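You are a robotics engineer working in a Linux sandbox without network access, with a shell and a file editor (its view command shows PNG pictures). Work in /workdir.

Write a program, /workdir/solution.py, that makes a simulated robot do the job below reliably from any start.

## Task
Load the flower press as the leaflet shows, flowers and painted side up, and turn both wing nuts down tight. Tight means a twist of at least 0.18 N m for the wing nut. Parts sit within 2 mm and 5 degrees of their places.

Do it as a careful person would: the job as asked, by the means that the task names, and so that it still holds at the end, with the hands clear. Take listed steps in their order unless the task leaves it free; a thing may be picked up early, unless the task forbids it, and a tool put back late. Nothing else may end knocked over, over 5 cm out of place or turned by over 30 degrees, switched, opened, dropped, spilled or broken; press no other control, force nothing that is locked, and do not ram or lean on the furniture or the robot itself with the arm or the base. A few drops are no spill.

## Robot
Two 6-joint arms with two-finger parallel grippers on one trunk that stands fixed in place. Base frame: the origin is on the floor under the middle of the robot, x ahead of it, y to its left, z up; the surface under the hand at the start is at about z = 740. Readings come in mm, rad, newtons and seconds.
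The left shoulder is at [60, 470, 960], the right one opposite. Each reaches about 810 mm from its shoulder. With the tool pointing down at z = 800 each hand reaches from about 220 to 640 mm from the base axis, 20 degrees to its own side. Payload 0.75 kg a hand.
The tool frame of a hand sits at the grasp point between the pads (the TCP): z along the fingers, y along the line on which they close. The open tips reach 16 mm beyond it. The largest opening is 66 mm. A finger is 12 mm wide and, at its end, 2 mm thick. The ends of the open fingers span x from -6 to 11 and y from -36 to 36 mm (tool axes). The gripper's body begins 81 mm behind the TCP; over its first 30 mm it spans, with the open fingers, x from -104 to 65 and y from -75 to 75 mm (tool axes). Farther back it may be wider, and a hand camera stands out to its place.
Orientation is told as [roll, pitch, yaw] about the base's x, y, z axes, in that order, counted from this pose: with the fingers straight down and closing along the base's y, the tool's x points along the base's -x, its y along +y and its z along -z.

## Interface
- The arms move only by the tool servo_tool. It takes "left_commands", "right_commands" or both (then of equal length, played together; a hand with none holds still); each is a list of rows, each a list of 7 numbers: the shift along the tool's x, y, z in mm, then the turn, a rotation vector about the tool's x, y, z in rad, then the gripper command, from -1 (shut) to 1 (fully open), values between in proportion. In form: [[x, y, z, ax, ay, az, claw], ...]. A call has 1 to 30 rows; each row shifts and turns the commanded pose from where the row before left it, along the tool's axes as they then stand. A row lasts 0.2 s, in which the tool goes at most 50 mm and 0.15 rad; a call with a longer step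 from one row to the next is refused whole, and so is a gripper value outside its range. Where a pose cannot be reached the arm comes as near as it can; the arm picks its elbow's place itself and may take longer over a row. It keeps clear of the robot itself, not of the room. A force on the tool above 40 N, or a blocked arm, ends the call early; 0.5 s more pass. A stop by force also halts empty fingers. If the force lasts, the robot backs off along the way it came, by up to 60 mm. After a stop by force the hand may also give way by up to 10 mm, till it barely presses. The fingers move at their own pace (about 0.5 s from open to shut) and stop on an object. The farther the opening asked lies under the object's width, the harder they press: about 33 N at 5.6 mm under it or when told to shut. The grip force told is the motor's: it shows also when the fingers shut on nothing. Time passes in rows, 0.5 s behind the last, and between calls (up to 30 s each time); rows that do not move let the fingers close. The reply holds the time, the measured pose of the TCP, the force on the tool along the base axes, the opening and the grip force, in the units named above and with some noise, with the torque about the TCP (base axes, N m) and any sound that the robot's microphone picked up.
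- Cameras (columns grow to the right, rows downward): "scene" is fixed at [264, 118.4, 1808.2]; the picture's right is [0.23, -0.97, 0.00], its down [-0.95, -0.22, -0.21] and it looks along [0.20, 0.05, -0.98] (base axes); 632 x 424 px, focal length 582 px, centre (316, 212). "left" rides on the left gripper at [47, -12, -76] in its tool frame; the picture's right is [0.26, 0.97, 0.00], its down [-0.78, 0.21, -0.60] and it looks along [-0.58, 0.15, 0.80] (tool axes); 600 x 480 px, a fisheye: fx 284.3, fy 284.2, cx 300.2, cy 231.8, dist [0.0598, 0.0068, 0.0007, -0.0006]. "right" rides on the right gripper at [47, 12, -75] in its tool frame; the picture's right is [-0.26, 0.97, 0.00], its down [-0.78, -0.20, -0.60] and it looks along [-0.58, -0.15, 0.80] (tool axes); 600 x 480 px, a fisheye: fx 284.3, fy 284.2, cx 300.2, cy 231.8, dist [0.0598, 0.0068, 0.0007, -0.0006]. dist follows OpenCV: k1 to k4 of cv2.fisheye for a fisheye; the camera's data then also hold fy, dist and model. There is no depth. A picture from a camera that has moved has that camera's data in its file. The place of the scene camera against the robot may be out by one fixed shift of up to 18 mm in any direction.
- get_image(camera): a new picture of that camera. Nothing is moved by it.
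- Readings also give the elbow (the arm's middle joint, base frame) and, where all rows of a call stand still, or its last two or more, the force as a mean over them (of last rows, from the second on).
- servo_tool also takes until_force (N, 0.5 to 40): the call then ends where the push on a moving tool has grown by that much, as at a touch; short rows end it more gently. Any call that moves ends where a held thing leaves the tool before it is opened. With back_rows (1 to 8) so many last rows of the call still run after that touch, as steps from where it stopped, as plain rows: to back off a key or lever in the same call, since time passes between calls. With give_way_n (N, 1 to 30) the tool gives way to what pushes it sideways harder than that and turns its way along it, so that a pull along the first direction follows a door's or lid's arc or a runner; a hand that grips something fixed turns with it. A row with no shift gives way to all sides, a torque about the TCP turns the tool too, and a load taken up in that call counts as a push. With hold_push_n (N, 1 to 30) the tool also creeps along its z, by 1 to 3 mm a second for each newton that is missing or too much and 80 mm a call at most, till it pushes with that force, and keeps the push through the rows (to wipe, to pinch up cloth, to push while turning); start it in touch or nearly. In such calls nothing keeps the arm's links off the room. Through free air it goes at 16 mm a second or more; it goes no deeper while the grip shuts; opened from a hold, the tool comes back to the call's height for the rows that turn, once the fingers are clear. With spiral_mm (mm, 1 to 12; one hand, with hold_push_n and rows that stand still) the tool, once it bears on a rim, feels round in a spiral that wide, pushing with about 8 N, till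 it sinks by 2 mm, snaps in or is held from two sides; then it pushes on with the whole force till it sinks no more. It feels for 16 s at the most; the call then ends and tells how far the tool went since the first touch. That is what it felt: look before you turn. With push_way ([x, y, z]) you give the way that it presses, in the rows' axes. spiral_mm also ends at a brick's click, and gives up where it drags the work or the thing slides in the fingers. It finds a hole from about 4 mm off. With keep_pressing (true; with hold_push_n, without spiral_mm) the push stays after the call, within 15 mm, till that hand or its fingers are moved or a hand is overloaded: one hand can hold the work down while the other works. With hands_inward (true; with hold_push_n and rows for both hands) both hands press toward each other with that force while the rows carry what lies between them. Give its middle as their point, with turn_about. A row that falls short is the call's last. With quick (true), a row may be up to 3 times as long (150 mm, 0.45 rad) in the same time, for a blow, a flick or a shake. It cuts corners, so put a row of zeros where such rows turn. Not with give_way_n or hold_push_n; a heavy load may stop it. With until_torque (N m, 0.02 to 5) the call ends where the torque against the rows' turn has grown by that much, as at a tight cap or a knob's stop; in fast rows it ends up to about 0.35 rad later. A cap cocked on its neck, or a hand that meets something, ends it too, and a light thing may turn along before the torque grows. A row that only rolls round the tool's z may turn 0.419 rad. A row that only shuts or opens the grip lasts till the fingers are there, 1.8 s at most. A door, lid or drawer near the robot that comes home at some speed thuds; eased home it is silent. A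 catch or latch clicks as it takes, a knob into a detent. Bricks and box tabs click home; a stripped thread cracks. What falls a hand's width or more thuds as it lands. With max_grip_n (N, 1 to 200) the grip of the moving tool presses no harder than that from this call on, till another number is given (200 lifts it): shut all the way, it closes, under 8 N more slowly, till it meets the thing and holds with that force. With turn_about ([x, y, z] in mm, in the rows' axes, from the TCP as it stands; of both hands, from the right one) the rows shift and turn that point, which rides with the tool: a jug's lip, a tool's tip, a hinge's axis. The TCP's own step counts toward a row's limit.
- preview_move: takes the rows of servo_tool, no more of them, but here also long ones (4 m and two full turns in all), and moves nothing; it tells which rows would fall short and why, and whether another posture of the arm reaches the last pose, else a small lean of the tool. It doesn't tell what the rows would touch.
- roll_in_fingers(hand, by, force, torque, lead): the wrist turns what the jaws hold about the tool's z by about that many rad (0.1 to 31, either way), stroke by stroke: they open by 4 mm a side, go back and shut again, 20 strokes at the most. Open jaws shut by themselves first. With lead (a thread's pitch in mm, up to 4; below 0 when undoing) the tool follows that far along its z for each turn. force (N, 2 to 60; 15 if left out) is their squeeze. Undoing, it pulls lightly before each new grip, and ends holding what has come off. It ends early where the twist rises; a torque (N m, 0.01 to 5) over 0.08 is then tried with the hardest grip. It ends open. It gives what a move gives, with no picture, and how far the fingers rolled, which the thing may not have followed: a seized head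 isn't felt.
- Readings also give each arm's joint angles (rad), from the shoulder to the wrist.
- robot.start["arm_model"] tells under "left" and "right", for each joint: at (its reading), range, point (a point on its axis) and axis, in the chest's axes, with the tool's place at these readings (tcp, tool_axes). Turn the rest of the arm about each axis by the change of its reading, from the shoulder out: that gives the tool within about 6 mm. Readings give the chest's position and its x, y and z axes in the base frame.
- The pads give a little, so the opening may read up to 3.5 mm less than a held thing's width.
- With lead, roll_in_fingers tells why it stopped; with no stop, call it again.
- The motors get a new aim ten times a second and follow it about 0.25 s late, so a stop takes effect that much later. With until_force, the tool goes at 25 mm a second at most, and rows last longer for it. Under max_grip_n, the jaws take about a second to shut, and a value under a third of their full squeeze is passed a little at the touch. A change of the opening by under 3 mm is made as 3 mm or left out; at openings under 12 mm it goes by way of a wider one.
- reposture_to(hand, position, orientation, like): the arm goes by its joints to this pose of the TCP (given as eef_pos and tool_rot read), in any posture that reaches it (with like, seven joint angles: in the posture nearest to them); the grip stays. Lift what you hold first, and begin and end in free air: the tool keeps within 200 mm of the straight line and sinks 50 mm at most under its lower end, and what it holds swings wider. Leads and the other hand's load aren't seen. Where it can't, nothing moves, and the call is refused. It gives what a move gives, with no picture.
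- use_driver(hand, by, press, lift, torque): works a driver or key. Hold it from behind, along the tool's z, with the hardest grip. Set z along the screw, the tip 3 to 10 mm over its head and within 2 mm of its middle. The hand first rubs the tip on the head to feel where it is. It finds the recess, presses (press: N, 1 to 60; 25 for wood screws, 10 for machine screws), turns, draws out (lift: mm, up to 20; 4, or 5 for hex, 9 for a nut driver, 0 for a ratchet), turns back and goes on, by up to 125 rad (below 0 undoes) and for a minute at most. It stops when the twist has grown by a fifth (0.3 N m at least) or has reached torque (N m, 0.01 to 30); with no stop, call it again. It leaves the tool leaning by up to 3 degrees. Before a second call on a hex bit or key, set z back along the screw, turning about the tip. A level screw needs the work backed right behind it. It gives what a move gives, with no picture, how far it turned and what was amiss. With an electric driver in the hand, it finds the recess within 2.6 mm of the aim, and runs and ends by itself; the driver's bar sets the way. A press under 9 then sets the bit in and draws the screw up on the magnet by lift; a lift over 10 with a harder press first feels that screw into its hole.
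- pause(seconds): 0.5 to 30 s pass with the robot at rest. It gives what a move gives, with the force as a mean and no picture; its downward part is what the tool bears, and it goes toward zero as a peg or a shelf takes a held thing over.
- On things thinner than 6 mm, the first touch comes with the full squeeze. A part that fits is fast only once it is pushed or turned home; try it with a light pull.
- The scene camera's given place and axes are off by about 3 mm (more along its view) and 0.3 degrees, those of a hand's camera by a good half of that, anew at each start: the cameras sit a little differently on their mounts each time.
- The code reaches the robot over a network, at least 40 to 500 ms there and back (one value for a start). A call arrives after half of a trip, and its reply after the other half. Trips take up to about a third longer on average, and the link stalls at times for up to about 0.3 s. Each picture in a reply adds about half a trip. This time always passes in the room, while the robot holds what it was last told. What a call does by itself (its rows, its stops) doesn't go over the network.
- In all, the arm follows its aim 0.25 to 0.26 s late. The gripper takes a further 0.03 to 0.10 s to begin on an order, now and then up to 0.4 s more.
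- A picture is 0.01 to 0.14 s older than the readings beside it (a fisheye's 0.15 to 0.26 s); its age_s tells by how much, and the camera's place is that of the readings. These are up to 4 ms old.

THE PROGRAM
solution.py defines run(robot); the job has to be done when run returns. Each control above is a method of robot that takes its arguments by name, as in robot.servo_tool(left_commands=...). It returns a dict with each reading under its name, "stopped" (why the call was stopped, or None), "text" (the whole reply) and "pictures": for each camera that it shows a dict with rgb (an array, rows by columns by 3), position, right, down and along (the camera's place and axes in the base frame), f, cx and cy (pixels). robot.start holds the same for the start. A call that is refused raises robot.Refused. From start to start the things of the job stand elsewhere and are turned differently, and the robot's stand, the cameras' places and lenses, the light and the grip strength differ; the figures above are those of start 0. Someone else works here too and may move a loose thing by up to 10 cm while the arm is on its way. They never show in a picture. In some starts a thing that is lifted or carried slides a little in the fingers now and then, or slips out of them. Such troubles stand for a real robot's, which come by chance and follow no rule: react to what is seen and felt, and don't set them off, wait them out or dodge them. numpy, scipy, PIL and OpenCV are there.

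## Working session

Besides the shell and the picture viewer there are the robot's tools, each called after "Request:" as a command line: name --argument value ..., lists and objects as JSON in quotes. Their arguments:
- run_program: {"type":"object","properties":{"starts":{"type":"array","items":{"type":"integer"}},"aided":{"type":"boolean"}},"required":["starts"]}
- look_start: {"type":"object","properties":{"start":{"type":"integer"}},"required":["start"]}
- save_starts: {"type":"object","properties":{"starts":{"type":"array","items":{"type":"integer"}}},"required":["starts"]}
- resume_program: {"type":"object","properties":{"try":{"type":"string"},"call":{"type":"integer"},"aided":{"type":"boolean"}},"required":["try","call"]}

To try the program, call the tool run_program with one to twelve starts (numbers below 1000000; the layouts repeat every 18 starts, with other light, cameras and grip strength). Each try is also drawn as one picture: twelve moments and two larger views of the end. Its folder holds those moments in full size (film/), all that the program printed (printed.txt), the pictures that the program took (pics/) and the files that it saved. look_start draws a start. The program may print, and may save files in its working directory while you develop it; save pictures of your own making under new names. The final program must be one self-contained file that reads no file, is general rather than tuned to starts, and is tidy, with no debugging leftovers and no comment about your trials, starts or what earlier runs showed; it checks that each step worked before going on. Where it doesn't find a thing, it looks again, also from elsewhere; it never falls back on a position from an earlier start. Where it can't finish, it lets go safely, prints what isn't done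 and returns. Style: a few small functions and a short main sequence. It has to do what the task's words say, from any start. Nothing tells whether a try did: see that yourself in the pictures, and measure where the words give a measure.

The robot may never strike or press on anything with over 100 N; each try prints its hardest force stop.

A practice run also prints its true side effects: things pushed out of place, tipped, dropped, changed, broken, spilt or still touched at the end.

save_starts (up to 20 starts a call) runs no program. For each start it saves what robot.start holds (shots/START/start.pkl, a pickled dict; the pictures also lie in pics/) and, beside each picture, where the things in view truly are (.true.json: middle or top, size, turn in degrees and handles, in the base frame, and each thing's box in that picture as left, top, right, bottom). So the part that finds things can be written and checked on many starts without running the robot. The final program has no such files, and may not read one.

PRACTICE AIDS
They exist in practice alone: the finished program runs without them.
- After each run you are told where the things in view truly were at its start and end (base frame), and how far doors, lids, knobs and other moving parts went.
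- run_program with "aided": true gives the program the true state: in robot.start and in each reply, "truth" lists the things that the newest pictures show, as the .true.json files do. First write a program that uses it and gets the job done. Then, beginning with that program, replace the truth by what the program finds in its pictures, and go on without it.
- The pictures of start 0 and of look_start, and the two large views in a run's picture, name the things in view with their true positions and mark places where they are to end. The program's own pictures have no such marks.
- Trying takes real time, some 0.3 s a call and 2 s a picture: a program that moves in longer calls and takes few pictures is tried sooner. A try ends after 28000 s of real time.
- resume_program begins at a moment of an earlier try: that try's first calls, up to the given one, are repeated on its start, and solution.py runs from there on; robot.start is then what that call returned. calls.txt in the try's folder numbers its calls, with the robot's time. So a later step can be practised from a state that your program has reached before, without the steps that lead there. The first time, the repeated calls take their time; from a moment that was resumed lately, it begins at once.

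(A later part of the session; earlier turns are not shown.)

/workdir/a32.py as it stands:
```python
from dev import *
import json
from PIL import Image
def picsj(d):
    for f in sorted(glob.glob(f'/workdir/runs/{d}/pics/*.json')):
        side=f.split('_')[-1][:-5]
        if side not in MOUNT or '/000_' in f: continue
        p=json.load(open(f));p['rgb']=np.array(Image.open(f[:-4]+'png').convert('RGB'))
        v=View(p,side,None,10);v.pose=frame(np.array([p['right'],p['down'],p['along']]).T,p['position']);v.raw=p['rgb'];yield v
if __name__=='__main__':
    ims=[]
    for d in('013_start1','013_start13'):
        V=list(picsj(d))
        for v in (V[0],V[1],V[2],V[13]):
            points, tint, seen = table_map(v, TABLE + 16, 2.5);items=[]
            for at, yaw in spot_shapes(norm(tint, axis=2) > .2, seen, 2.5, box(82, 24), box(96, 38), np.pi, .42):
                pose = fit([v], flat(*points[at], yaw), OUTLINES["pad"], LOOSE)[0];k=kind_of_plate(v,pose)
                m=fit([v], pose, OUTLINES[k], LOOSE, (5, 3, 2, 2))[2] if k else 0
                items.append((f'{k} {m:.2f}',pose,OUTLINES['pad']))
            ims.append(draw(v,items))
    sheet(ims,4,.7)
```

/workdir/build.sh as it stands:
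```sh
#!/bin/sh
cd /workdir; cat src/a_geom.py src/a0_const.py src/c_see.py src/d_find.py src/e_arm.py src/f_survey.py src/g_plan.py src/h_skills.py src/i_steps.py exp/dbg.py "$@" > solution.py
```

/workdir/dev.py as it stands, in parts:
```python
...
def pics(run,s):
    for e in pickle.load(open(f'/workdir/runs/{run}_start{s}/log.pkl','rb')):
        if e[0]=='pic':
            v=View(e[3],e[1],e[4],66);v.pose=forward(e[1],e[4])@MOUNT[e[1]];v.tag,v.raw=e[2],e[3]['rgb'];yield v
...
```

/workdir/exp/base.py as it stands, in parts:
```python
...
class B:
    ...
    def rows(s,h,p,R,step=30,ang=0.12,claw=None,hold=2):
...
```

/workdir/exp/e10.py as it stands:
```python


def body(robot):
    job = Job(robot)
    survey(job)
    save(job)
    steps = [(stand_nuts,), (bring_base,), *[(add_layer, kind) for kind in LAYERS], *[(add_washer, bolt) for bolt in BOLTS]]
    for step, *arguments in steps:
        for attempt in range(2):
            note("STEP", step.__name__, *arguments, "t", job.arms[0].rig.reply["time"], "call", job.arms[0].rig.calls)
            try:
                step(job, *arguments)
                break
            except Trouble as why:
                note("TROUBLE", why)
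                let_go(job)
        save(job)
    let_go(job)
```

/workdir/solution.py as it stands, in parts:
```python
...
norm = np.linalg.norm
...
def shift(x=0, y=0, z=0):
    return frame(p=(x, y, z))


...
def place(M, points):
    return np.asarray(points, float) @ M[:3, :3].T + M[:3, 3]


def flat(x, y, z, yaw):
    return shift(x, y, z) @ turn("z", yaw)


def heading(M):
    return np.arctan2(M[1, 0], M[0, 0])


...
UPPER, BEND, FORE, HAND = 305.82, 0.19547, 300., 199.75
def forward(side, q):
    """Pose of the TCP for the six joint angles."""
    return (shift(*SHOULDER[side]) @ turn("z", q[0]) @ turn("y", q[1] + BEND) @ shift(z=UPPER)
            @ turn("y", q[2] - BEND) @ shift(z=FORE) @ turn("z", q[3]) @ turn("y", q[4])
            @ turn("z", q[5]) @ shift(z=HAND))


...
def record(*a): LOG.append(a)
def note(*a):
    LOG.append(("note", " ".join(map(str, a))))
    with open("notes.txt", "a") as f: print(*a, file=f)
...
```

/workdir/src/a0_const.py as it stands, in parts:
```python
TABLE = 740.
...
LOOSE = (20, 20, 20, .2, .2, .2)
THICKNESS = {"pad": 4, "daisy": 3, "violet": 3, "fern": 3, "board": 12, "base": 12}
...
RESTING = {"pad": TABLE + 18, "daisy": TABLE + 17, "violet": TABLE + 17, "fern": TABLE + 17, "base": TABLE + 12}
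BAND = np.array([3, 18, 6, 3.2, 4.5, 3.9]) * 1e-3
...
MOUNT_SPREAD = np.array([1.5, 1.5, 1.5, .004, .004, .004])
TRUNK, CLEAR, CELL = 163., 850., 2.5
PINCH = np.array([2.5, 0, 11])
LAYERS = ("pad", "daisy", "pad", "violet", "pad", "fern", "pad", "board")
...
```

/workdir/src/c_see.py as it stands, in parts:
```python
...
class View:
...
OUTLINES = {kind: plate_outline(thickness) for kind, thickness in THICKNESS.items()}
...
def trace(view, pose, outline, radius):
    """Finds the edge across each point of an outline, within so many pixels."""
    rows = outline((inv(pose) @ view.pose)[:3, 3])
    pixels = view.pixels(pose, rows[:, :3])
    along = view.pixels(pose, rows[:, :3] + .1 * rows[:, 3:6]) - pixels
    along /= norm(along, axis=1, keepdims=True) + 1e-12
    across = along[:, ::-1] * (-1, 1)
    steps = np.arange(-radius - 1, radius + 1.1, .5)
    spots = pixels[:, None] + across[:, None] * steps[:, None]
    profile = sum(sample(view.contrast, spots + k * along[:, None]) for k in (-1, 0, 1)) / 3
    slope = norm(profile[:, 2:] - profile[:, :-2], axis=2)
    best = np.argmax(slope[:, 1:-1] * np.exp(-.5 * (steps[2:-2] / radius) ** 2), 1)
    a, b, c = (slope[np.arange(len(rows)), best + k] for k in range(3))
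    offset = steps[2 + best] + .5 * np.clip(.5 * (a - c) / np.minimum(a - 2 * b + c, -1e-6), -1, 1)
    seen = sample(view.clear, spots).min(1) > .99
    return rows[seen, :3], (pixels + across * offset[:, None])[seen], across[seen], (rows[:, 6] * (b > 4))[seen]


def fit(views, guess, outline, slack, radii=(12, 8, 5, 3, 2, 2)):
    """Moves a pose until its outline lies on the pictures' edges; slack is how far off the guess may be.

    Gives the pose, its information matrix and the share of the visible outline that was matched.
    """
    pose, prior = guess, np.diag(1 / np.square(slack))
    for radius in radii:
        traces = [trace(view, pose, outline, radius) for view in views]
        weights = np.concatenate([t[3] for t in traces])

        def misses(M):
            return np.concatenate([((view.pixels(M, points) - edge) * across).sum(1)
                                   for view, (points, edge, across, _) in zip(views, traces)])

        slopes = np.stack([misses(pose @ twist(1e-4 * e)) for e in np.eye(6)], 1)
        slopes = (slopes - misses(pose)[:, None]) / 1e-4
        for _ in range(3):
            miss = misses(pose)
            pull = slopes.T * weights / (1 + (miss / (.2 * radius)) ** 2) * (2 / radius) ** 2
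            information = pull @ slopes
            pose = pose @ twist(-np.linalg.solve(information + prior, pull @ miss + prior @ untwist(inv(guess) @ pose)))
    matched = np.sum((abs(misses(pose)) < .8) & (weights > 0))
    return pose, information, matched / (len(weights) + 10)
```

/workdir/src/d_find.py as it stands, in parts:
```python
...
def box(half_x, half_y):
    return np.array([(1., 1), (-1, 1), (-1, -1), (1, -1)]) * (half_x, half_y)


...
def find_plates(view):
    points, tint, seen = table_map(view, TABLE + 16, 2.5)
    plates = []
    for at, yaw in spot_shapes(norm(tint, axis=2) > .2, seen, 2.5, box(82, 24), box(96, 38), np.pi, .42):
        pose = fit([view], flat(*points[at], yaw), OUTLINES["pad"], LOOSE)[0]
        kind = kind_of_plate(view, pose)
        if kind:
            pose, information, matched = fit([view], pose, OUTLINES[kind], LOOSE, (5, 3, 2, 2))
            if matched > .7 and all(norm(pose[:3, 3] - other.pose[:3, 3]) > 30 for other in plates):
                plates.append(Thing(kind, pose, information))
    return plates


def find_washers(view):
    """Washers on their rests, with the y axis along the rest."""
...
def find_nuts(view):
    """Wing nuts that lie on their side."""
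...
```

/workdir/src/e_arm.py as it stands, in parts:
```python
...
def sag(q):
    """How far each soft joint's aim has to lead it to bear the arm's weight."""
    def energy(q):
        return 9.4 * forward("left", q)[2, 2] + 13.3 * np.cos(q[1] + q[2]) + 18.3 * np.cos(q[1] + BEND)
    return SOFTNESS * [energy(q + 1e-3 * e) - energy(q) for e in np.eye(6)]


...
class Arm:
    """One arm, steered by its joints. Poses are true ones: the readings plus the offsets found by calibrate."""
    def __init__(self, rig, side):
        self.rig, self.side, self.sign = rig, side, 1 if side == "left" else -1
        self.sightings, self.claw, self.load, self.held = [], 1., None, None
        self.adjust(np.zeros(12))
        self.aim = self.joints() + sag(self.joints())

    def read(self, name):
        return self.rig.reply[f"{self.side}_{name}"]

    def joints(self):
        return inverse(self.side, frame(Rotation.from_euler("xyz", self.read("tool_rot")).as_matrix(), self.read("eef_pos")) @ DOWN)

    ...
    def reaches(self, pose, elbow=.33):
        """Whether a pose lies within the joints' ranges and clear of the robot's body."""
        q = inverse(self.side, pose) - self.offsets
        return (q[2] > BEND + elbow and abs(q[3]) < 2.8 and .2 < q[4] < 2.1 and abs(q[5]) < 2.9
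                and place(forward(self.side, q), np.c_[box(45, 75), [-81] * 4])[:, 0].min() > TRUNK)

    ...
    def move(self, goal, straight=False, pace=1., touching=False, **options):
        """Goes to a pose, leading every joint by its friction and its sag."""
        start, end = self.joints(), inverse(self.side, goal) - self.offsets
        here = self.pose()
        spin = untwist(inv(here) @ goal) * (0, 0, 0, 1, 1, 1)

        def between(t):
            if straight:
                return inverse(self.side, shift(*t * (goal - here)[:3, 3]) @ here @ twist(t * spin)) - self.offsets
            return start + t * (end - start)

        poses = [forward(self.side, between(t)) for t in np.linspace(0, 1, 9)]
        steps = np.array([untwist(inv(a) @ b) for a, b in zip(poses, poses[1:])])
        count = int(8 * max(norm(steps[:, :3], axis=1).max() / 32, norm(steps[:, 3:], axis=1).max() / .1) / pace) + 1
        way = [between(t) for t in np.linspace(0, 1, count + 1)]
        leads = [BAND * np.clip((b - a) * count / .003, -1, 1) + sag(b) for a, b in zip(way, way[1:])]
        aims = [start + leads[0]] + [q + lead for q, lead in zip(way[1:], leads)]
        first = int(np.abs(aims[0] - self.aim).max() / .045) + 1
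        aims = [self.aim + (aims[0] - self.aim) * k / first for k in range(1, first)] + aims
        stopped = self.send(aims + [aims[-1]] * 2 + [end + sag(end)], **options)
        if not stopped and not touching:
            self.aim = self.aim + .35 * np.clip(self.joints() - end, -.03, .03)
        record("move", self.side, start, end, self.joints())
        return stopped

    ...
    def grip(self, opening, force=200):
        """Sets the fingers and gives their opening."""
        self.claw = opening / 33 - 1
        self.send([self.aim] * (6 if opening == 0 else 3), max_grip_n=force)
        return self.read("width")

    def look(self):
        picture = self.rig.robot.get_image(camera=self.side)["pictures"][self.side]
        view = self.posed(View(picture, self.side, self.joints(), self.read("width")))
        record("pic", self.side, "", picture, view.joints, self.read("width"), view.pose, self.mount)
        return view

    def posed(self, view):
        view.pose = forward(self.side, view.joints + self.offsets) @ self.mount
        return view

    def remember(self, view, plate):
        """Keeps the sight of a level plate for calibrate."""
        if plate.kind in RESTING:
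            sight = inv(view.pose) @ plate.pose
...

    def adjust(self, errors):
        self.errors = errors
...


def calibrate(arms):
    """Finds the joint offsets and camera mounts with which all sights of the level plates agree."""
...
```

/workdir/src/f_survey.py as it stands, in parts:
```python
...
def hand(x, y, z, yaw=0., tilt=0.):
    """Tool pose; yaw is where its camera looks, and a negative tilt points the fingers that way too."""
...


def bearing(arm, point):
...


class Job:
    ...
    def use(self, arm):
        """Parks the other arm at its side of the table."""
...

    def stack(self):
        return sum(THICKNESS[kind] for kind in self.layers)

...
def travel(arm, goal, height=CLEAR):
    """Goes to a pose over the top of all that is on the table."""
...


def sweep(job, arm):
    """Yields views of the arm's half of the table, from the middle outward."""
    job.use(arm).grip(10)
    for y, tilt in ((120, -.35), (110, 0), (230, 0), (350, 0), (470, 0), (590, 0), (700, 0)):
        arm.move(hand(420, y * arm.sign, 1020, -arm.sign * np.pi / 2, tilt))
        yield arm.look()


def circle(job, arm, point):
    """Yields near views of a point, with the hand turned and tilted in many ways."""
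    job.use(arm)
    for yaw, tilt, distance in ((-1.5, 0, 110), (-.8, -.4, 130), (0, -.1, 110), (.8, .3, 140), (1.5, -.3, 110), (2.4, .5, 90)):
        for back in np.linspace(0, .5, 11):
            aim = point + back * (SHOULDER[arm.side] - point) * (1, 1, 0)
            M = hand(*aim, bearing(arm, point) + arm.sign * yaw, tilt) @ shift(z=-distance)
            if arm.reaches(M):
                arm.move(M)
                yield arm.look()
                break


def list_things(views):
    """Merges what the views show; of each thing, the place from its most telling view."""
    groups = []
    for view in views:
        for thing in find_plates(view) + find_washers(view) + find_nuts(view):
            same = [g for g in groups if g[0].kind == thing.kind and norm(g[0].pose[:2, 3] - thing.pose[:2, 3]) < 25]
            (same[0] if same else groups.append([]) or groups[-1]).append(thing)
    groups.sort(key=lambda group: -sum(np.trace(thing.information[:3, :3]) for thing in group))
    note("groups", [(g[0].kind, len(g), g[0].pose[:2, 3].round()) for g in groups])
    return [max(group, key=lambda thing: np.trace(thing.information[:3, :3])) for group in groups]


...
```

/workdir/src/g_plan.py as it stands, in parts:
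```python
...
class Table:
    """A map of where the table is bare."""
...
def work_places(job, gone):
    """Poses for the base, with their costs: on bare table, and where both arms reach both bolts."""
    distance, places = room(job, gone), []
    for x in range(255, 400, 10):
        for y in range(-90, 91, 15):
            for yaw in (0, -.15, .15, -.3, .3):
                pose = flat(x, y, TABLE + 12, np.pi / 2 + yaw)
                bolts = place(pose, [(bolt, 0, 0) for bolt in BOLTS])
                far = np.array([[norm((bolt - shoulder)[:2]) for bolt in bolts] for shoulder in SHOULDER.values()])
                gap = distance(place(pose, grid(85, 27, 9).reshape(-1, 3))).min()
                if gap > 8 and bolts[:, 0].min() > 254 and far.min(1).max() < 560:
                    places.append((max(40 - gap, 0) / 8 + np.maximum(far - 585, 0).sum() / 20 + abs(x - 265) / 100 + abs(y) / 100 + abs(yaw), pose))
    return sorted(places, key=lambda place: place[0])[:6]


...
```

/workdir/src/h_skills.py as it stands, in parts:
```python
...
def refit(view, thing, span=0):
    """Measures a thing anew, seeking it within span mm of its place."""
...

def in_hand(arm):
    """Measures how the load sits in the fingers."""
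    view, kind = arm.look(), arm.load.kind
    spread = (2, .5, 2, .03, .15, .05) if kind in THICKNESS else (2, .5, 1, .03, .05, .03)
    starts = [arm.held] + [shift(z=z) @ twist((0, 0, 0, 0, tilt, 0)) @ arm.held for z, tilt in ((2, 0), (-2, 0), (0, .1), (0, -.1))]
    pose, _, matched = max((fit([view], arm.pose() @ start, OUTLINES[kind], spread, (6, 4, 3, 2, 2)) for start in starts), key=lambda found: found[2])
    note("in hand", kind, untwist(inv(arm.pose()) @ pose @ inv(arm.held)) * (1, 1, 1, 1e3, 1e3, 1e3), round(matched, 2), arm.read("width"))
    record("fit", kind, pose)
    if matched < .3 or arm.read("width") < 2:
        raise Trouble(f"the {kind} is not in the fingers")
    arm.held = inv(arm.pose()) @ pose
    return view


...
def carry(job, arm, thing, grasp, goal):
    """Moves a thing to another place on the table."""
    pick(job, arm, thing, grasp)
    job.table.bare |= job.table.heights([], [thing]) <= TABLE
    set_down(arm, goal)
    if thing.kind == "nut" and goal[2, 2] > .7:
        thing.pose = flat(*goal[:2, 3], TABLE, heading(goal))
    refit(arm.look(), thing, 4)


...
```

View /workdir/pics/m.png

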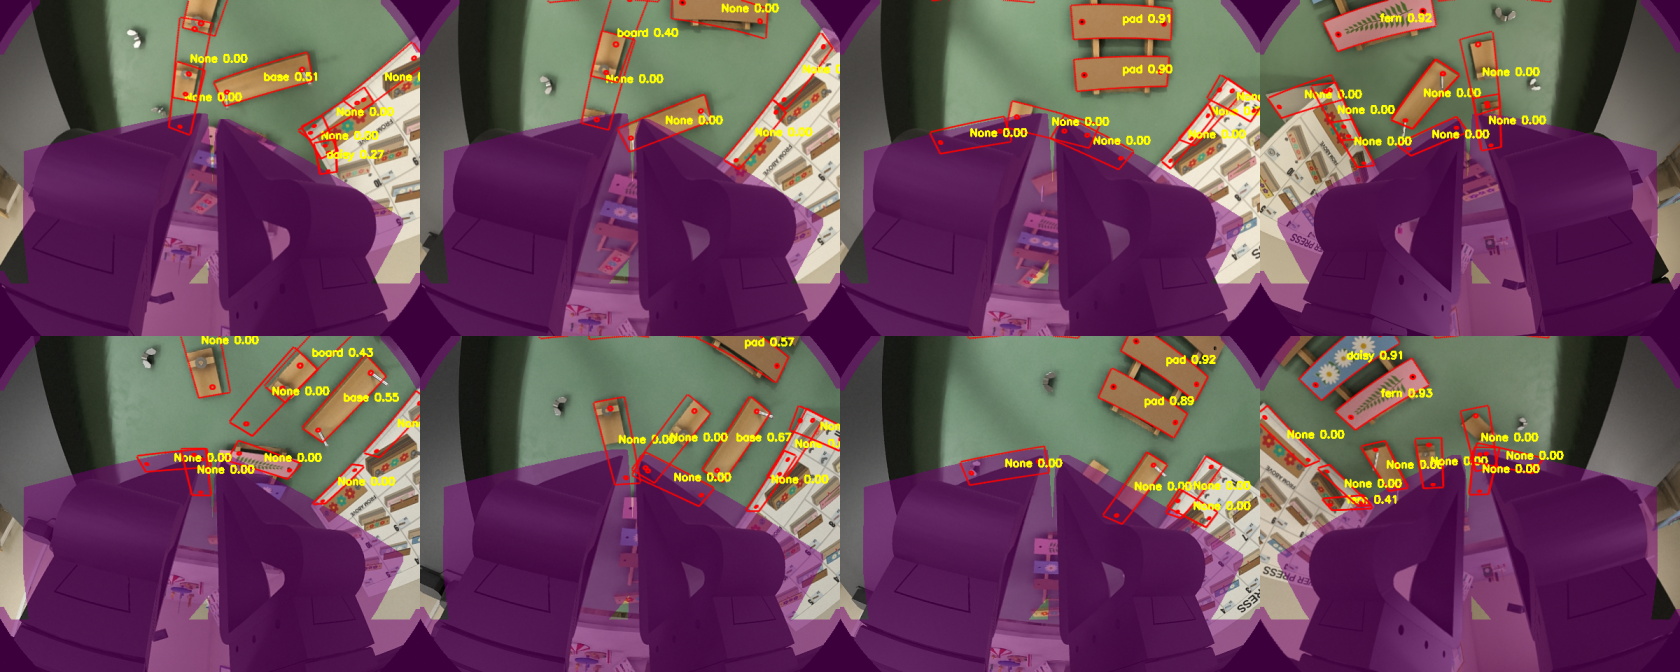

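```bash
cd /workdir && python - <<'E'
def sub(p,a,b):
    s=open(p).read();assert a in s,(p,a);open(p,'w').write(s.replace(a,b))
sub('src/c_see.py',"(rows[:, 6] * (b > 4))[seen]\n","rows[seen, 6], b[seen] > 4\n")
sub('src/c_see.py',"weights = np.concatenate([t[3] for t in traces])","worth, found = (np.concatenate([t[k] for t in traces]) for k in (3, 4))")
sub('src/c_see.py',"(points, edge, across, _) in","(points, edge, across, *_) in")
sub('src/c_see.py',"slopes.T * weights /","slopes.T * worth * found /")
sub('src/c_see.py',"""    matched = np.sum((abs(misses(pose)) < .8) & (weights > 0))
    return pose, information, matched / (len(weights) + 10)""","""    return pose, information, worth[found & (abs(misses(pose)) < .8)].sum() / (worth.sum() + 8)""")
sub('src/d_find.py',"""            pose, information, matched = fit([view], pose, OUTLINES[kind], LOOSE, (5, 3, 2, 2))
            if matched > .7""","""            level = flat(*points[at][:2], RESTING.get(kind, TABLE + 12), heading(pose))
            pose, information, matched = max((fit([view], start, OUTLINES[kind], LOOSE, (8, 5, 3, 2, 2)) for start in (pose, level)), key=lambda found: found[2])
            if matched > (.6 if kind == "base" else .7)""")
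sub('src/e_arm.py',"""        return (q[2] > BEND + elbow and abs(q[3]) < 2.8 and .2 < q[4] < 2.1 and abs(q[5]) < 2.9
                and place(forward(self.side, q), np.c_[box(45, 75), [-81] * 4])[:, 0].min() > TRUNK)""","""        x, _, z = place(forward(self.side, q), SHELL).T
        return (q[1] < 1.19 and q[2] > BEND + elbow and abs(q[3]) < 2.8 and .2 < q[4] < 2.1 and abs(q[5]) < 2.9
                and np.min(x + .5 * np.maximum(z - 806, 0)) > TRUNK)""")
sub('src/a0_const.py',"TRUNK, CLEAR, CELL = 163., 850., 2.5","""TRUNK, CLEAR, CELL = 201., 850., 2.5
SHELL = np.array([(x * a, y * b, z) for x, y, z in ((14, 62, -60), (25, 25, -162)) for a in (1, -1) for b in (1, -1)] + [(-94, 0, -149), (56, 0, -80)])""")
sub('src/e_arm.py',"leads = [BAND * np.clip((b - a) * count / .003, -1, 1) + sag(b) for a, b in zip(way, way[1:])]","""senses = np.clip(np.diff(way, axis=0) * count / .003, -1, 1)
        leads = [self.band * sense + sag(q) for sense, q in zip(senses, way[1:])]""")
sub('src/e_arm.py',"""            self.aim = self.aim + .35 * np.clip(self.joints() - end, -.03, .03)
        record("move", self.side, start, end, self.joints())""","""            error = np.clip(self.joints() - end, -.03, .03)
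            self.aim = self.aim + .3 * error
            self.band = np.clip(self.band - .25 * error * np.trunc(senses[-1]), .5 * BAND, 2 * BAND)
        record("move", self.side, start, end, self.joints(), self.band, touching, self.read("contact_force"))""")
sub('src/e_arm.py',"        self.adjust(np.zeros(12))\n","        self.band = BAND\n        self.adjust(np.zeros(12))\n")
s=open('src/f_survey.py').read()
a=s.index("def sweep(");b=s.index("def circle(")
s=s[:a]+'''SWEEPS = ([(420, y, -90, tilt) for y, tilt in ((120, -20), (110, 0), (210, 0), (330, 0), (460, 0), (590, 0), (700, 0))],
          [(x, y, 0, 0) for x, y in ((270, 560), (400, 560), (540, 500), (540, 200), (400, 140), (270, 120))],
          [(x, y, -70, tilt) for x, y, tilt in ((330, 60, -10), (330, 200, 0), (520, 180, -15), (560, 280, 0), (560, 400, 0), (500, 530, 0), (400, 660, 0))])


def sweep(job, arm, number):
    """Yields views of the arm's half of the table; each number gives other ones."""
    job.use(arm).grip(10)
    for x, y, yaw, tilt in SWEEPS[number]:
        travel(arm, hand(x, y * arm.sign, 1020, np.radians(yaw) * arm.sign, np.radians(tilt)))
        yield arm.look()


'''+s[b:]
a=s.index("def list_things(")
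s=s[:a]+'''def take_stock(job, views=()):
    """Lists the things on the table and maps it, looking from more places while some are missing."""
    views, groups, done = list(views), [], 0
    for number in range(len(SWEEPS)):
        if number or not views:
            views += [view for arm in job.arms for view in sweep(job, arm, number)]
        for view in views[done:]:
            for thing in find_plates(view) + find_washers(view) + find_nuts(view):
                same = [group for group in groups if group[0].kind == thing.kind and norm((group[0].pose - thing.pose)[:2, 3]) < 25]
                same[0].append(thing) if same else groups.append([thing])
        done = len(views)
        groups.sort(key=len, reverse=True)
        note("groups", [(g[0].kind, len(g), *g[0].pose[:2, 3].round().tolist()) for g in groups])
        wanted, job.things = job.wanted(), []
        for group in groups:
            if group[0].kind in wanted:
                wanted.remove(group[0].kind)
                job.things.append(max(group, key=lambda thing: np.trace(thing.information[:3, :3])))
        if not wanted:
            break
    job.table = Table(views)


def survey(job):
    """Calibrates both arms on the plates and lists the things on the table."""
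    overview = []
    for arm in job.arms:
        near = []
        for view in sweep(job, arm, 0):
            overview.append((arm, view))
            for plate in find_plates(view):
                arm.remember(view, plate)
                if plate.kind not in ("base", "board") and (plate.pose[1, 3] - 80) * arm.sign > 0:
                    near.append(plate.pose[:3, 3])
        for view in circle(job, arm, np.mean(near, 0)):
            for plate in find_plates(view):
                arm.remember(view, plate)
        calibrate([arm])
    calibrate(job.arms)
    take_stock(job, [arm.posed(view) for arm, view in overview])
'''
s=s.replace('''    def stack(self):''','''    def wanted(self):
        """The kinds of the things that should lie on the table."""
        return ["base", *LAYERS[len(self.layers):], "washer", "washer", "nut", "nut"]

    def stack(self):''')
open('src/f_survey.py','w').write(s)
sub('src/g_plan.py',"for x in range(255, 400, 10):","for x in range(257, 400, 8):")
sub('src/g_plan.py',"abs(x - 265) / 100","abs(x - 273) / 100")
sub('src/h_skills.py',"""        thing.pose = flat(*goal[:2, 3], TABLE, heading(goal))
    refit(arm.look(), thing, 4)""","""        thing.pose = flat(*goal[:2, 3], TABLE, heading(goal))
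    refit(look_at(job, arm, thing.pose[:3, 3]), thing, 4)""")
sub('src/h_skills.py',"def in_hand(arm):",'''def look_at(job, arm, point):
    """A near view of a point, from above."""
    poses = [hand(*point, bearing(arm, point) + yaw, tilt) @ shift(15, 0, -80)
             for tilt in (0, -.3, -.6, -.8) for yaw in (0, .6, -.6, 1.2, -1.2)]
    travel(arm, next((pose for pose in poses if arm.reaches(pose)), arm.pose()), TABLE + 80)
    return arm.look()


def in_hand(arm):''')
E
./build.sh exp/e10.py; python - <<'E'
exec(open('/workdir/solution.py').read())
a=Arm.__new__(Arm);a.side='left';a.adjust(np.zeros(12))
print([[bool(a.reaches(hand(x,y,1020,np.radians(yaw),np.radians(t)))) for x,y,yaw,t in S] for S in SWEEPS])
E
cat > a33.py <<'E'
from a32 import *
for d in('013_start1','013_start13'):
    print(d,[[p.kind[:2] for p in find_plates(v)] for v in list(picsj(d))[:26]])
for s in (5,12,13):
    k=[p.kind for v in pics('009',s) for p in find_plates(v)];print(s,{x:k.count(x) for x in THICKNESS})
E
python a33.py
```

```text
[[True, True, True, True, True, True, True], [True, True, True, False, True, True], [True, True, True, True, True, True, True]]
013_start1 [[], [], ['pa', 'pa'], ['pa', 'pa'], ['pa', 'vi'], [], [], ['pa'], ['pa', 'pa'], ['vi', 'pa'], ['pa', 'pa'], ['pa'], ['pa'], ['fe'], ['fe', 'da'], ['pa', 'da', 'fe'], ['pa'], ['bo'], [], [], ['da'], ['da'], ['pa', 'da'], ['fe', 'da', 'bo'], ['da'], ['fe', 'da']]
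013_start13 [['ba'], ['ba', 'pa'], ['pa', 'pa'], ['pa', 'pa', 'pa', 'vi'], ['vi', 'pa'], ['vi'], [], ['pa'], ['pa', 'vi', 'pa'], ['vi', 'pa'], ['pa'], [], ['pa', 'pa'], ['fe', 'da'], ['da', 'fe', 'pa'], ['pa', 'da'], ['bo', 'pa'], ['bo'], [], [], ['pa', 'da'], ['da', 'pa'], ['fe', 'pa'], ['fe'], ['da'], ['da', 'fe']]
5 {'pad': 21, 'daisy': 9, 'violet': 4, 'fern': 6, 'board': 0, 'base': 3}
12 {'pad': 20, 'daisy': 7, 'violet': 6, 'fern': 4, 'board': 0, 'base': 1}
13 {'pad': 18, 'daisy': 6, 'violet': 4, 'fern': 4, 'board': 1, 'base': 1}
```

Request:
run_program --starts '[1,13]' --aided true

```text
start 1: the program ran to its end; ended at 225 s after 101 calls; force stops 0; side effects: none; picture: runs/015_start1/film.png
truly, at the start (base frame, mm): press base middle [523.0, 31.0, 771.0], turned -143.0 degrees; cardboard pad middle [551.0, 264.0, 756.0], turned 20.0 degrees; daisy blotter middle [523.0, -222.0, 755.0], turned -8.0 degrees; cardboard pad middle [514.0, -307.0, 756.0], turned -9.0 degrees; violet blotter middle [473.0, 507.0, 755.0], turned 20.0 degrees; cardboard pad middle [525.0, 345.0, 756.0], turned 19.0 degrees; fern blotter middle [531.0, -137.0, 755.0], turned -7.0 degrees; cardboard pad middle [499.0, 426.0, 756.0], turned 17.0 degrees; painted board middle [513.0, -486.0, 754.0], turned -103.0 degrees; washer middle [390.0, 104.0, 755.0], turned -93.0 degrees; washer middle [387.0, 9.0, 755.0], turned -91.0 degrees; wing nut middle [293.0, 60.0, 747.0], turned -63.0 degrees; wing nut middle [343.0, -92.0, 747.0], turned -23.0 degrees; washer rest middle [392.0, 126.0, 747.0], turned -93.0 degrees; washer rest middle [386.0, -13.0, 747.0], turned -91.0 degrees; drying rest middle [519.0, -264.0, 747.0], turned -96.0 degrees
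truly, at the end (base frame, mm): press base middle [455.0, -27.0, 774.0], turned -176.0 degrees; cardboard pad middle [551.0, 264.0, 756.0], turned 20.0 degrees; daisy blotter middle [523.0, -222.0, 755.0], turned -8.0 degrees; cardboard pad middle [514.0, -307.0, 756.0], turned -9.0 degrees; violet blotter middle [473.0, 507.0, 755.0], turned 20.0 degrees; cardboard pad middle [525.0, 345.0, 756.0], turned 19.0 degrees; fern blotter middle [531.0, -137.0, 755.0], turned -7.0 degrees; cardboard pad middle [499.0, 426.0, 756.0], turned 17.0 degrees; painted board middle [513.0, -486.0, 754.0], turned -103.0 degrees; washer middle [390.0, 104.0, 755.0], turned -93.0 degrees; washer middle [381.0, -2.0, 754.0], turned 6.0 degrees; wing nut middle [293.0, 60.0, 747.0], turned -63.0 degrees; wing nut middle [349.0, -84.0, 749.0], turned 0.0 degrees; washer rest middle [386.0, -14.0, 747.0], turned -91.0 degrees; washer rest middle [392.0, 126.0, 747.0], turned -93.0 degrees; drying rest middle [519.0, -264.0, 747.0], turned -96.0 degrees
EXCEPTION, see notes

start 13: the program ran to its end; ended at 1234 s after 705 calls; force stops 1, the hardest at 40 N; side effects: none; picture: runs/015_start13/film.png
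truly, at the start (base frame, mm): press base middle [646.0, 124.0, 771.0], turned -100.0 degrees; cardboard pad middle [586.0, 295.0, 756.0], turned -6.0 degrees; daisy blotter middle [572.0, -146.0, 755.0], turned 9.0 degrees; cardboard pad middle [588.0, -230.0, 756.0], turned 8.0 degrees; violet blotter middle [620.0, 548.0, 755.0], turned -6.0 degrees; cardboard pad middle [598.0, 380.0, 756.0], turned -7.0 degrees; fern blotter middle [556.0, -63.0, 755.0], turned 10.0 degrees; cardboard pad middle [609.0, 464.0, 756.0], turned -9.0 degrees; painted board middle [624.0, -435.0, 746.0], turned -157.0 degrees; washer middle [534.0, 101.0, 755.0], turned -108.0 degrees; washer middle [395.0, 105.0, 755.0], turned -63.0 degrees; wing nut middle [414.0, 279.0, 747.0], turned 93.0 degrees; wing nut middle [312.0, 94.0, 747.0], turned 77.0 degrees; washer rest middle [405.0, 85.0, 747.0], turned -63.0 degrees; drying rest middle [580.0, -188.0, 747.0], turned -79.0 degrees; washer rest middle [540.0, 122.0, 747.0], turned -108.0 degrees
truly, at the end (base frame, mm): press base middle [276.0, -3.0, 771.0], turned -91.0 degrees; cardboard pad middle [586.0, 295.0, 756.0], turned -6.0 degrees; daisy blotter middle [275.0, -3.0, 759.0], turned 89.0 degrees; cardboard pad middle [276.0, -4.0, 763.0], turned 89.0 degrees; violet blotter middle [275.0, -4.0, 766.0], turned -91.0 degrees; cardboard pad middle [275.0, -3.0, 756.0], turned -91.0 degrees; fern blotter middle [276.0, -4.0, 769.0], turned 89.0 degrees; cardboard pad middle [276.0, -3.0, 773.0], turned -91.0 degrees; painted board middle [625.0, -435.0, 746.0], turned -157.0 degrees; washer middle [530.0, 103.0, 755.0], turned -127.0 degrees; wing nut middle [414.0, 279.0, 747.0], turned 93.0 degrees; wing nut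 middle [390.0, -134.0, 749.0], turned -4.0 degrees; washer rest middle [541.0, 122.0, 747.0], turned -108.0 degrees; washer rest middle [405.0, 85.0, 747.0], turned -63.0 degrees; drying rest middle [580.0, -188.0, 747.0], turned -79.0 degrees; leaflet middle [873.0, 43.0, 873.0], turned -91.0 degrees
```

```bash
cd /workdir
cut -c1-170 runs/015_start1/notes.txt | grep -v "calibrated\|^  " | head -40; echo; grep -v "calibrated\|^refit\|^width\|^groups" runs/015_start13/notes.txt | sed 's/np.float64//g;s/array//g;s/  */ /g' | cut -c1-130 | head -75
```

```text
groups [('nut', 4, 347.0, -77.0), ('nut', 3, 301.0, 70.0), ('fern', 3, 528.0, -134.0), ('washer', 2, 387.0, 16.0), ('washer', 2, 794.0, 133.0), ('pad', 2, 549.0, 272.0), 
STEP stand_nuts t 114.2 call 57
plan ('right', 'nut', array([342., -82., 747.]), 0, np.float64(1.9), array([280., 180., 741.]))
refit nut [ 0.06  0.58  0.38 -3.68 -3.02 18.64] 0.69
refit nut [ 0.12 -0.13  0.08 -9.82 -0.73  2.29] 0.59
at grasp [-0.75 -0.7   0.07  0.28 -1.43 -2.07]
width 32.8 22.4
stopped right stopped in row 6 (right hand): the held thing left the tool; the commanded pose is now the measured one []
TROUBLE the nut did not come up
STEP stand_nuts t 155.2 call 69
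plan ('right', 'nut', array([342., -83., 747.]), 0, np.float64(2.0), array([280., 180., 741.]))
refit nut [ -0.05  -2.59  -4.59 -81.04  -0.32 -11.33] 0.17
TROUBLE the nut is not where it was
STEP bring_base t 165.4 call 75
plan ('left', 'base', array([521.,  40., 753.]), 0.36, np.float64(5.2), array([257., -75., 752.]))
refit base [  1.19  -3.1   -1.83  63.93  10.98 -12.76] 0.79
refit base [-1.74  0.63  1.13 12.21 -5.29  4.75] 0.61
at grasp [ 1.93  0.27  2.26 -0.22  4.27 -1.02]
width 4.6 33.4
in hand base [ -0.45  -0.06   3.45 -16.31  -1.03  -8.27] 0.7 4.6
stopped left stopped in row 11 (left hand): the held thing left the tool; the commanded pose is now the measured one []
TROUBLE the arm was stopped on its way
STEP bring_base t 206.0 call 94
plan ('right', 'base', array([523.,  38., 753.]), 0.36, np.float64(5.2), array([257., -75., 752.]))
refit base [ 0.54  6.42  0.01 13.59  2.22  0.21] 0.03
TROUBLE the base is not where it was
STEP add_layer pad t 224.4 call 101
Traceback (most recent call last):
AttributeError: 'NoneType' object has no attribute 'pose'


STEP stand_nuts t 109.2 call 57
plan ('left', 'nut', ([297., 96., 747.]), 0, (1.6), ([ 385., -135., 740.]))
at grasp [ 1.06 -0.06 -4. -0.87 -4.87 3.16]
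in hand nut [ -0.1 0.07 1.26 -4.14 -15.41 -2.37] 0.65 32.7
in hand nut [ -1.13 0.46 -0.8 8.85 104.91 -13.51] 0.39 32.7
set down [ 2.25 0.69 6.08 2.6 -5.32 -4.25]
plan ('left', 'nut', ([748., 653., 747.]), 0, (4.0), ([325., 345., 741.]))
TROUBLE the nut is not where it was
STEP stand_nuts t 203.9 call 95
plan ('left', 'nut', ([748., 653., 747.]), 0, (4.0), ([325., 345., 741.]))
TROUBLE the nut is not where it was
STEP bring_base t 215.8 call 103
plan ('left', 'base', ([640., 128., 754.]), 0.36, (1.0), ([273., 0., 752.]))
stopped left stopped in row 5 (left hand): the force on the tool passed its limit at 40 N (the readings are from after the stop); 
TROUBLE the hand was stopped on its way to the base
STEP bring_base t 230.8 call 112
plan ('left', 'base', ([643., 125., 755.]), 1.44, (1.7), ([273., 0., 752.]))
at grasp [-0.37 -0.09 -0.16 0.43 -2.49 0.77]
in hand base [-0.13 -0.03 -1.2 -1.54 7.17 -1.63] 0.81 4.6
in hand base [-0.15 0.03 0.32 0.72 2.65 -1.36] 0.75 4.6
set down [-1.06 -3.68 5.63 -7.58 8.26 8.04]
STEP add_layer pad t 268.9 call 135
plan ('left', 'pad', ([592., 383., 758.]), 0.0, (0.0), ([273., -0., 767.]))
press [ 0.09 1.2 0.27 3.45 3.08 -2.52] [-0.03 -0.12 -0.03 0.04 0.65 -0.65] 0.81 0.82
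at grasp [ 0.27 -0.51 0.31 2.97 0.05 -0.64]
in hand pad [ 0.07 -0.83 0.36 5.81 2. -9.72] 0.85 53.4
in hand pad [ 0.02 -0.15 0.07 -1.38 -1.03 0.32] 0.88 53.4
lined up 9 [ 0.26 -0.41 0.28 -0.21] [7.04 6.18]
in hand pad [-0.02 0.03 -0.09 2.02 -3.67 0.52] 0.89 53.4
SUNK pad [6.15 4.16] [-3.7, 8.4, -2.6]
in hand pad [ 0.13 -0.03 0.01 -2.41 -12.64 0.14] 0.85 53.4
press [2.38 0.05 0.6 0.2 0.27 0.77] [-0.1 0.26 0.05 0.48 0.64 -5.08] 0.43 0.6
STEP add_layer daisy t 336.5 call 177
plan ('right', 'daisy', ([ 565., -136., 757.]), 0.4444444444444444, (0.5), ([272., 2., 764.]))
press [ 4.57 4.06 0.12 4.42 0.36 10.86] [ 0.32 -0.48 -0.06 -0.54 0.24 -2.87] 0.67 0.7
at grasp [ 0.08 0.26 0.98 0.09 0.41 -3.71]
in hand daisy [-0.16 0.3 0.06 2.22 -1.08 2.48] 0.86 53.6
in hand daisy [-0.12 -0.04 0.03 -4.42 0.34 0.77] 0.9 53.6
lined up 6 [-0. 0.14 -0.06 0.12] [5.79 7.48]
in hand daisy [-0.08 0.01 -0.01 0.56 -4.64 -0.39] 0.86 53.6
SUNK daisy [ 8.95 10.37] [-2.8, -3.0, -2.7]
in hand daisy [ 0.18 -0.02 -0.1 -0.32 -10.35 0.03] 0.88 53.6
press [-1.08 -0.01 -0.28 -3.09 1.04 4.26] [-0.86 0.23 -0.06 -0.21 0.02 -0.84] 0.75 0.64
STEP add_layer pad t 402.3 call 214
plan ('right', 'pad', ([ 582., -220., 758.]), 0.0, (0.0), ([268., 5., 768.]))
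press [ 0.67 -0.22 -0.15 -0.97 -0.12 2.01] [-0.33 0.51 -0.02 0.01 0.7 -4.49] 0.7 0.54
at grasp [ 0.87 0.3 0.56 -0.93 1.56 -0.1 ]
in hand pad [ 0.82 0.3 1.1 -2.35 1.67 1.89] 0.91 53.4
in hand pad [-0.03 0.08 0. 1.76 -0.37 -0.04] 0.93 53.4
lined up 5 [ 0.32 -0.19 0.02 -0.15] [4.2 5.26]
in hand pad [-0.02 -0.1 -0.07 -4.37 -1.5 -0.26] 0.88 53.4
SUNK pad [5.49 7.17] [1.1, 4.5, -0.4]
in hand pad [ 0.06 0.02 0.03 2.59 -3.07 0.18] 0.89 53.4
press [-2.44 0.23 0.09 0.33 3.7 -0.35] [ 0.3 -0.1 -0.03 0.14 0.38 0.98] 0.68 0.56
STEP add_layer violet t 460.7 call 251
plan ('left', 'violet', ([615., 552., 755.]), 0.0, (2.3), ([268., 3., 771.]))
press [-5.12 -3.29 0.45 1.47 1.65 -0.55] [0.09 0.04 0.01 0.44 0.41 2.16] 0.42 0.65
at grasp [-0.6 -0.17 0.47 -0.93 1.4 -0.32]
in hand violet [ -0.26 -0.66 0.03 -7.39 2.08 -10.97] 0.95 53.6
in hand violet [-0. -0.02 0.01 3.34 -0.34 0.57] 0.94 53.6
lined up 4 [ 0.27 -0.34 -0.31 -0.33] [7.07 5.53]
in hand violet [-0.02 0.02 -2.93 3.26 -7.52 1.91] 0.95 53.6
SUNK violet [-6.48 -4.59] [2.9, -6.4, 5.5]
in hand violet [ 0.02 -0. -0.01 0.4 -0.5 0.03] 0.95 53.6
lined up 5 [ 0.14 0.27 -0.07 0.3 ] [6.25 4.96]
in hand violet [ 0.32 0.08 -1.02 5.84 -10.09 2.55] 0.87 53.6
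SUNK violet [5.54 6.26] [4.9, -10.0, -0.6]
in hand violet [-0.01 0.01 -0.02 -0.82 -3.73 -0.23] 0.89 53.6
press [ 0.57 -0.03 0.45 -0.45 0.59 8.25] [0.46 0.03 0.01 0.05 0.39 0.58] 0.26 0.51
TROUBLE the press is not where it was
STEP add_layer violet t 545.8 call 300
plan None
TROUBLE found no way to take the violet
STEP add_layer pad t 547.0 call 301
plan ('left', 'pad', ([603., 467., 757.]), 0.0, (0.0), ([271., -2., 775.]))
```

```bash
cd /workdir && wc -l src/*.py exp/e10.py exp/dbg.py
```

```text
   20 src/a0_const.py
   69 src/a_geom.py
  152 src/c_see.py
  118 src/d_find.py
  161 src/e_arm.py
  130 src/f_survey.py
  143 src/g_plan.py
  148 src/h_skills.py
   80 src/i_steps.py
   19 exp/e10.py
   37 exp/dbg.py
 1077 total
```

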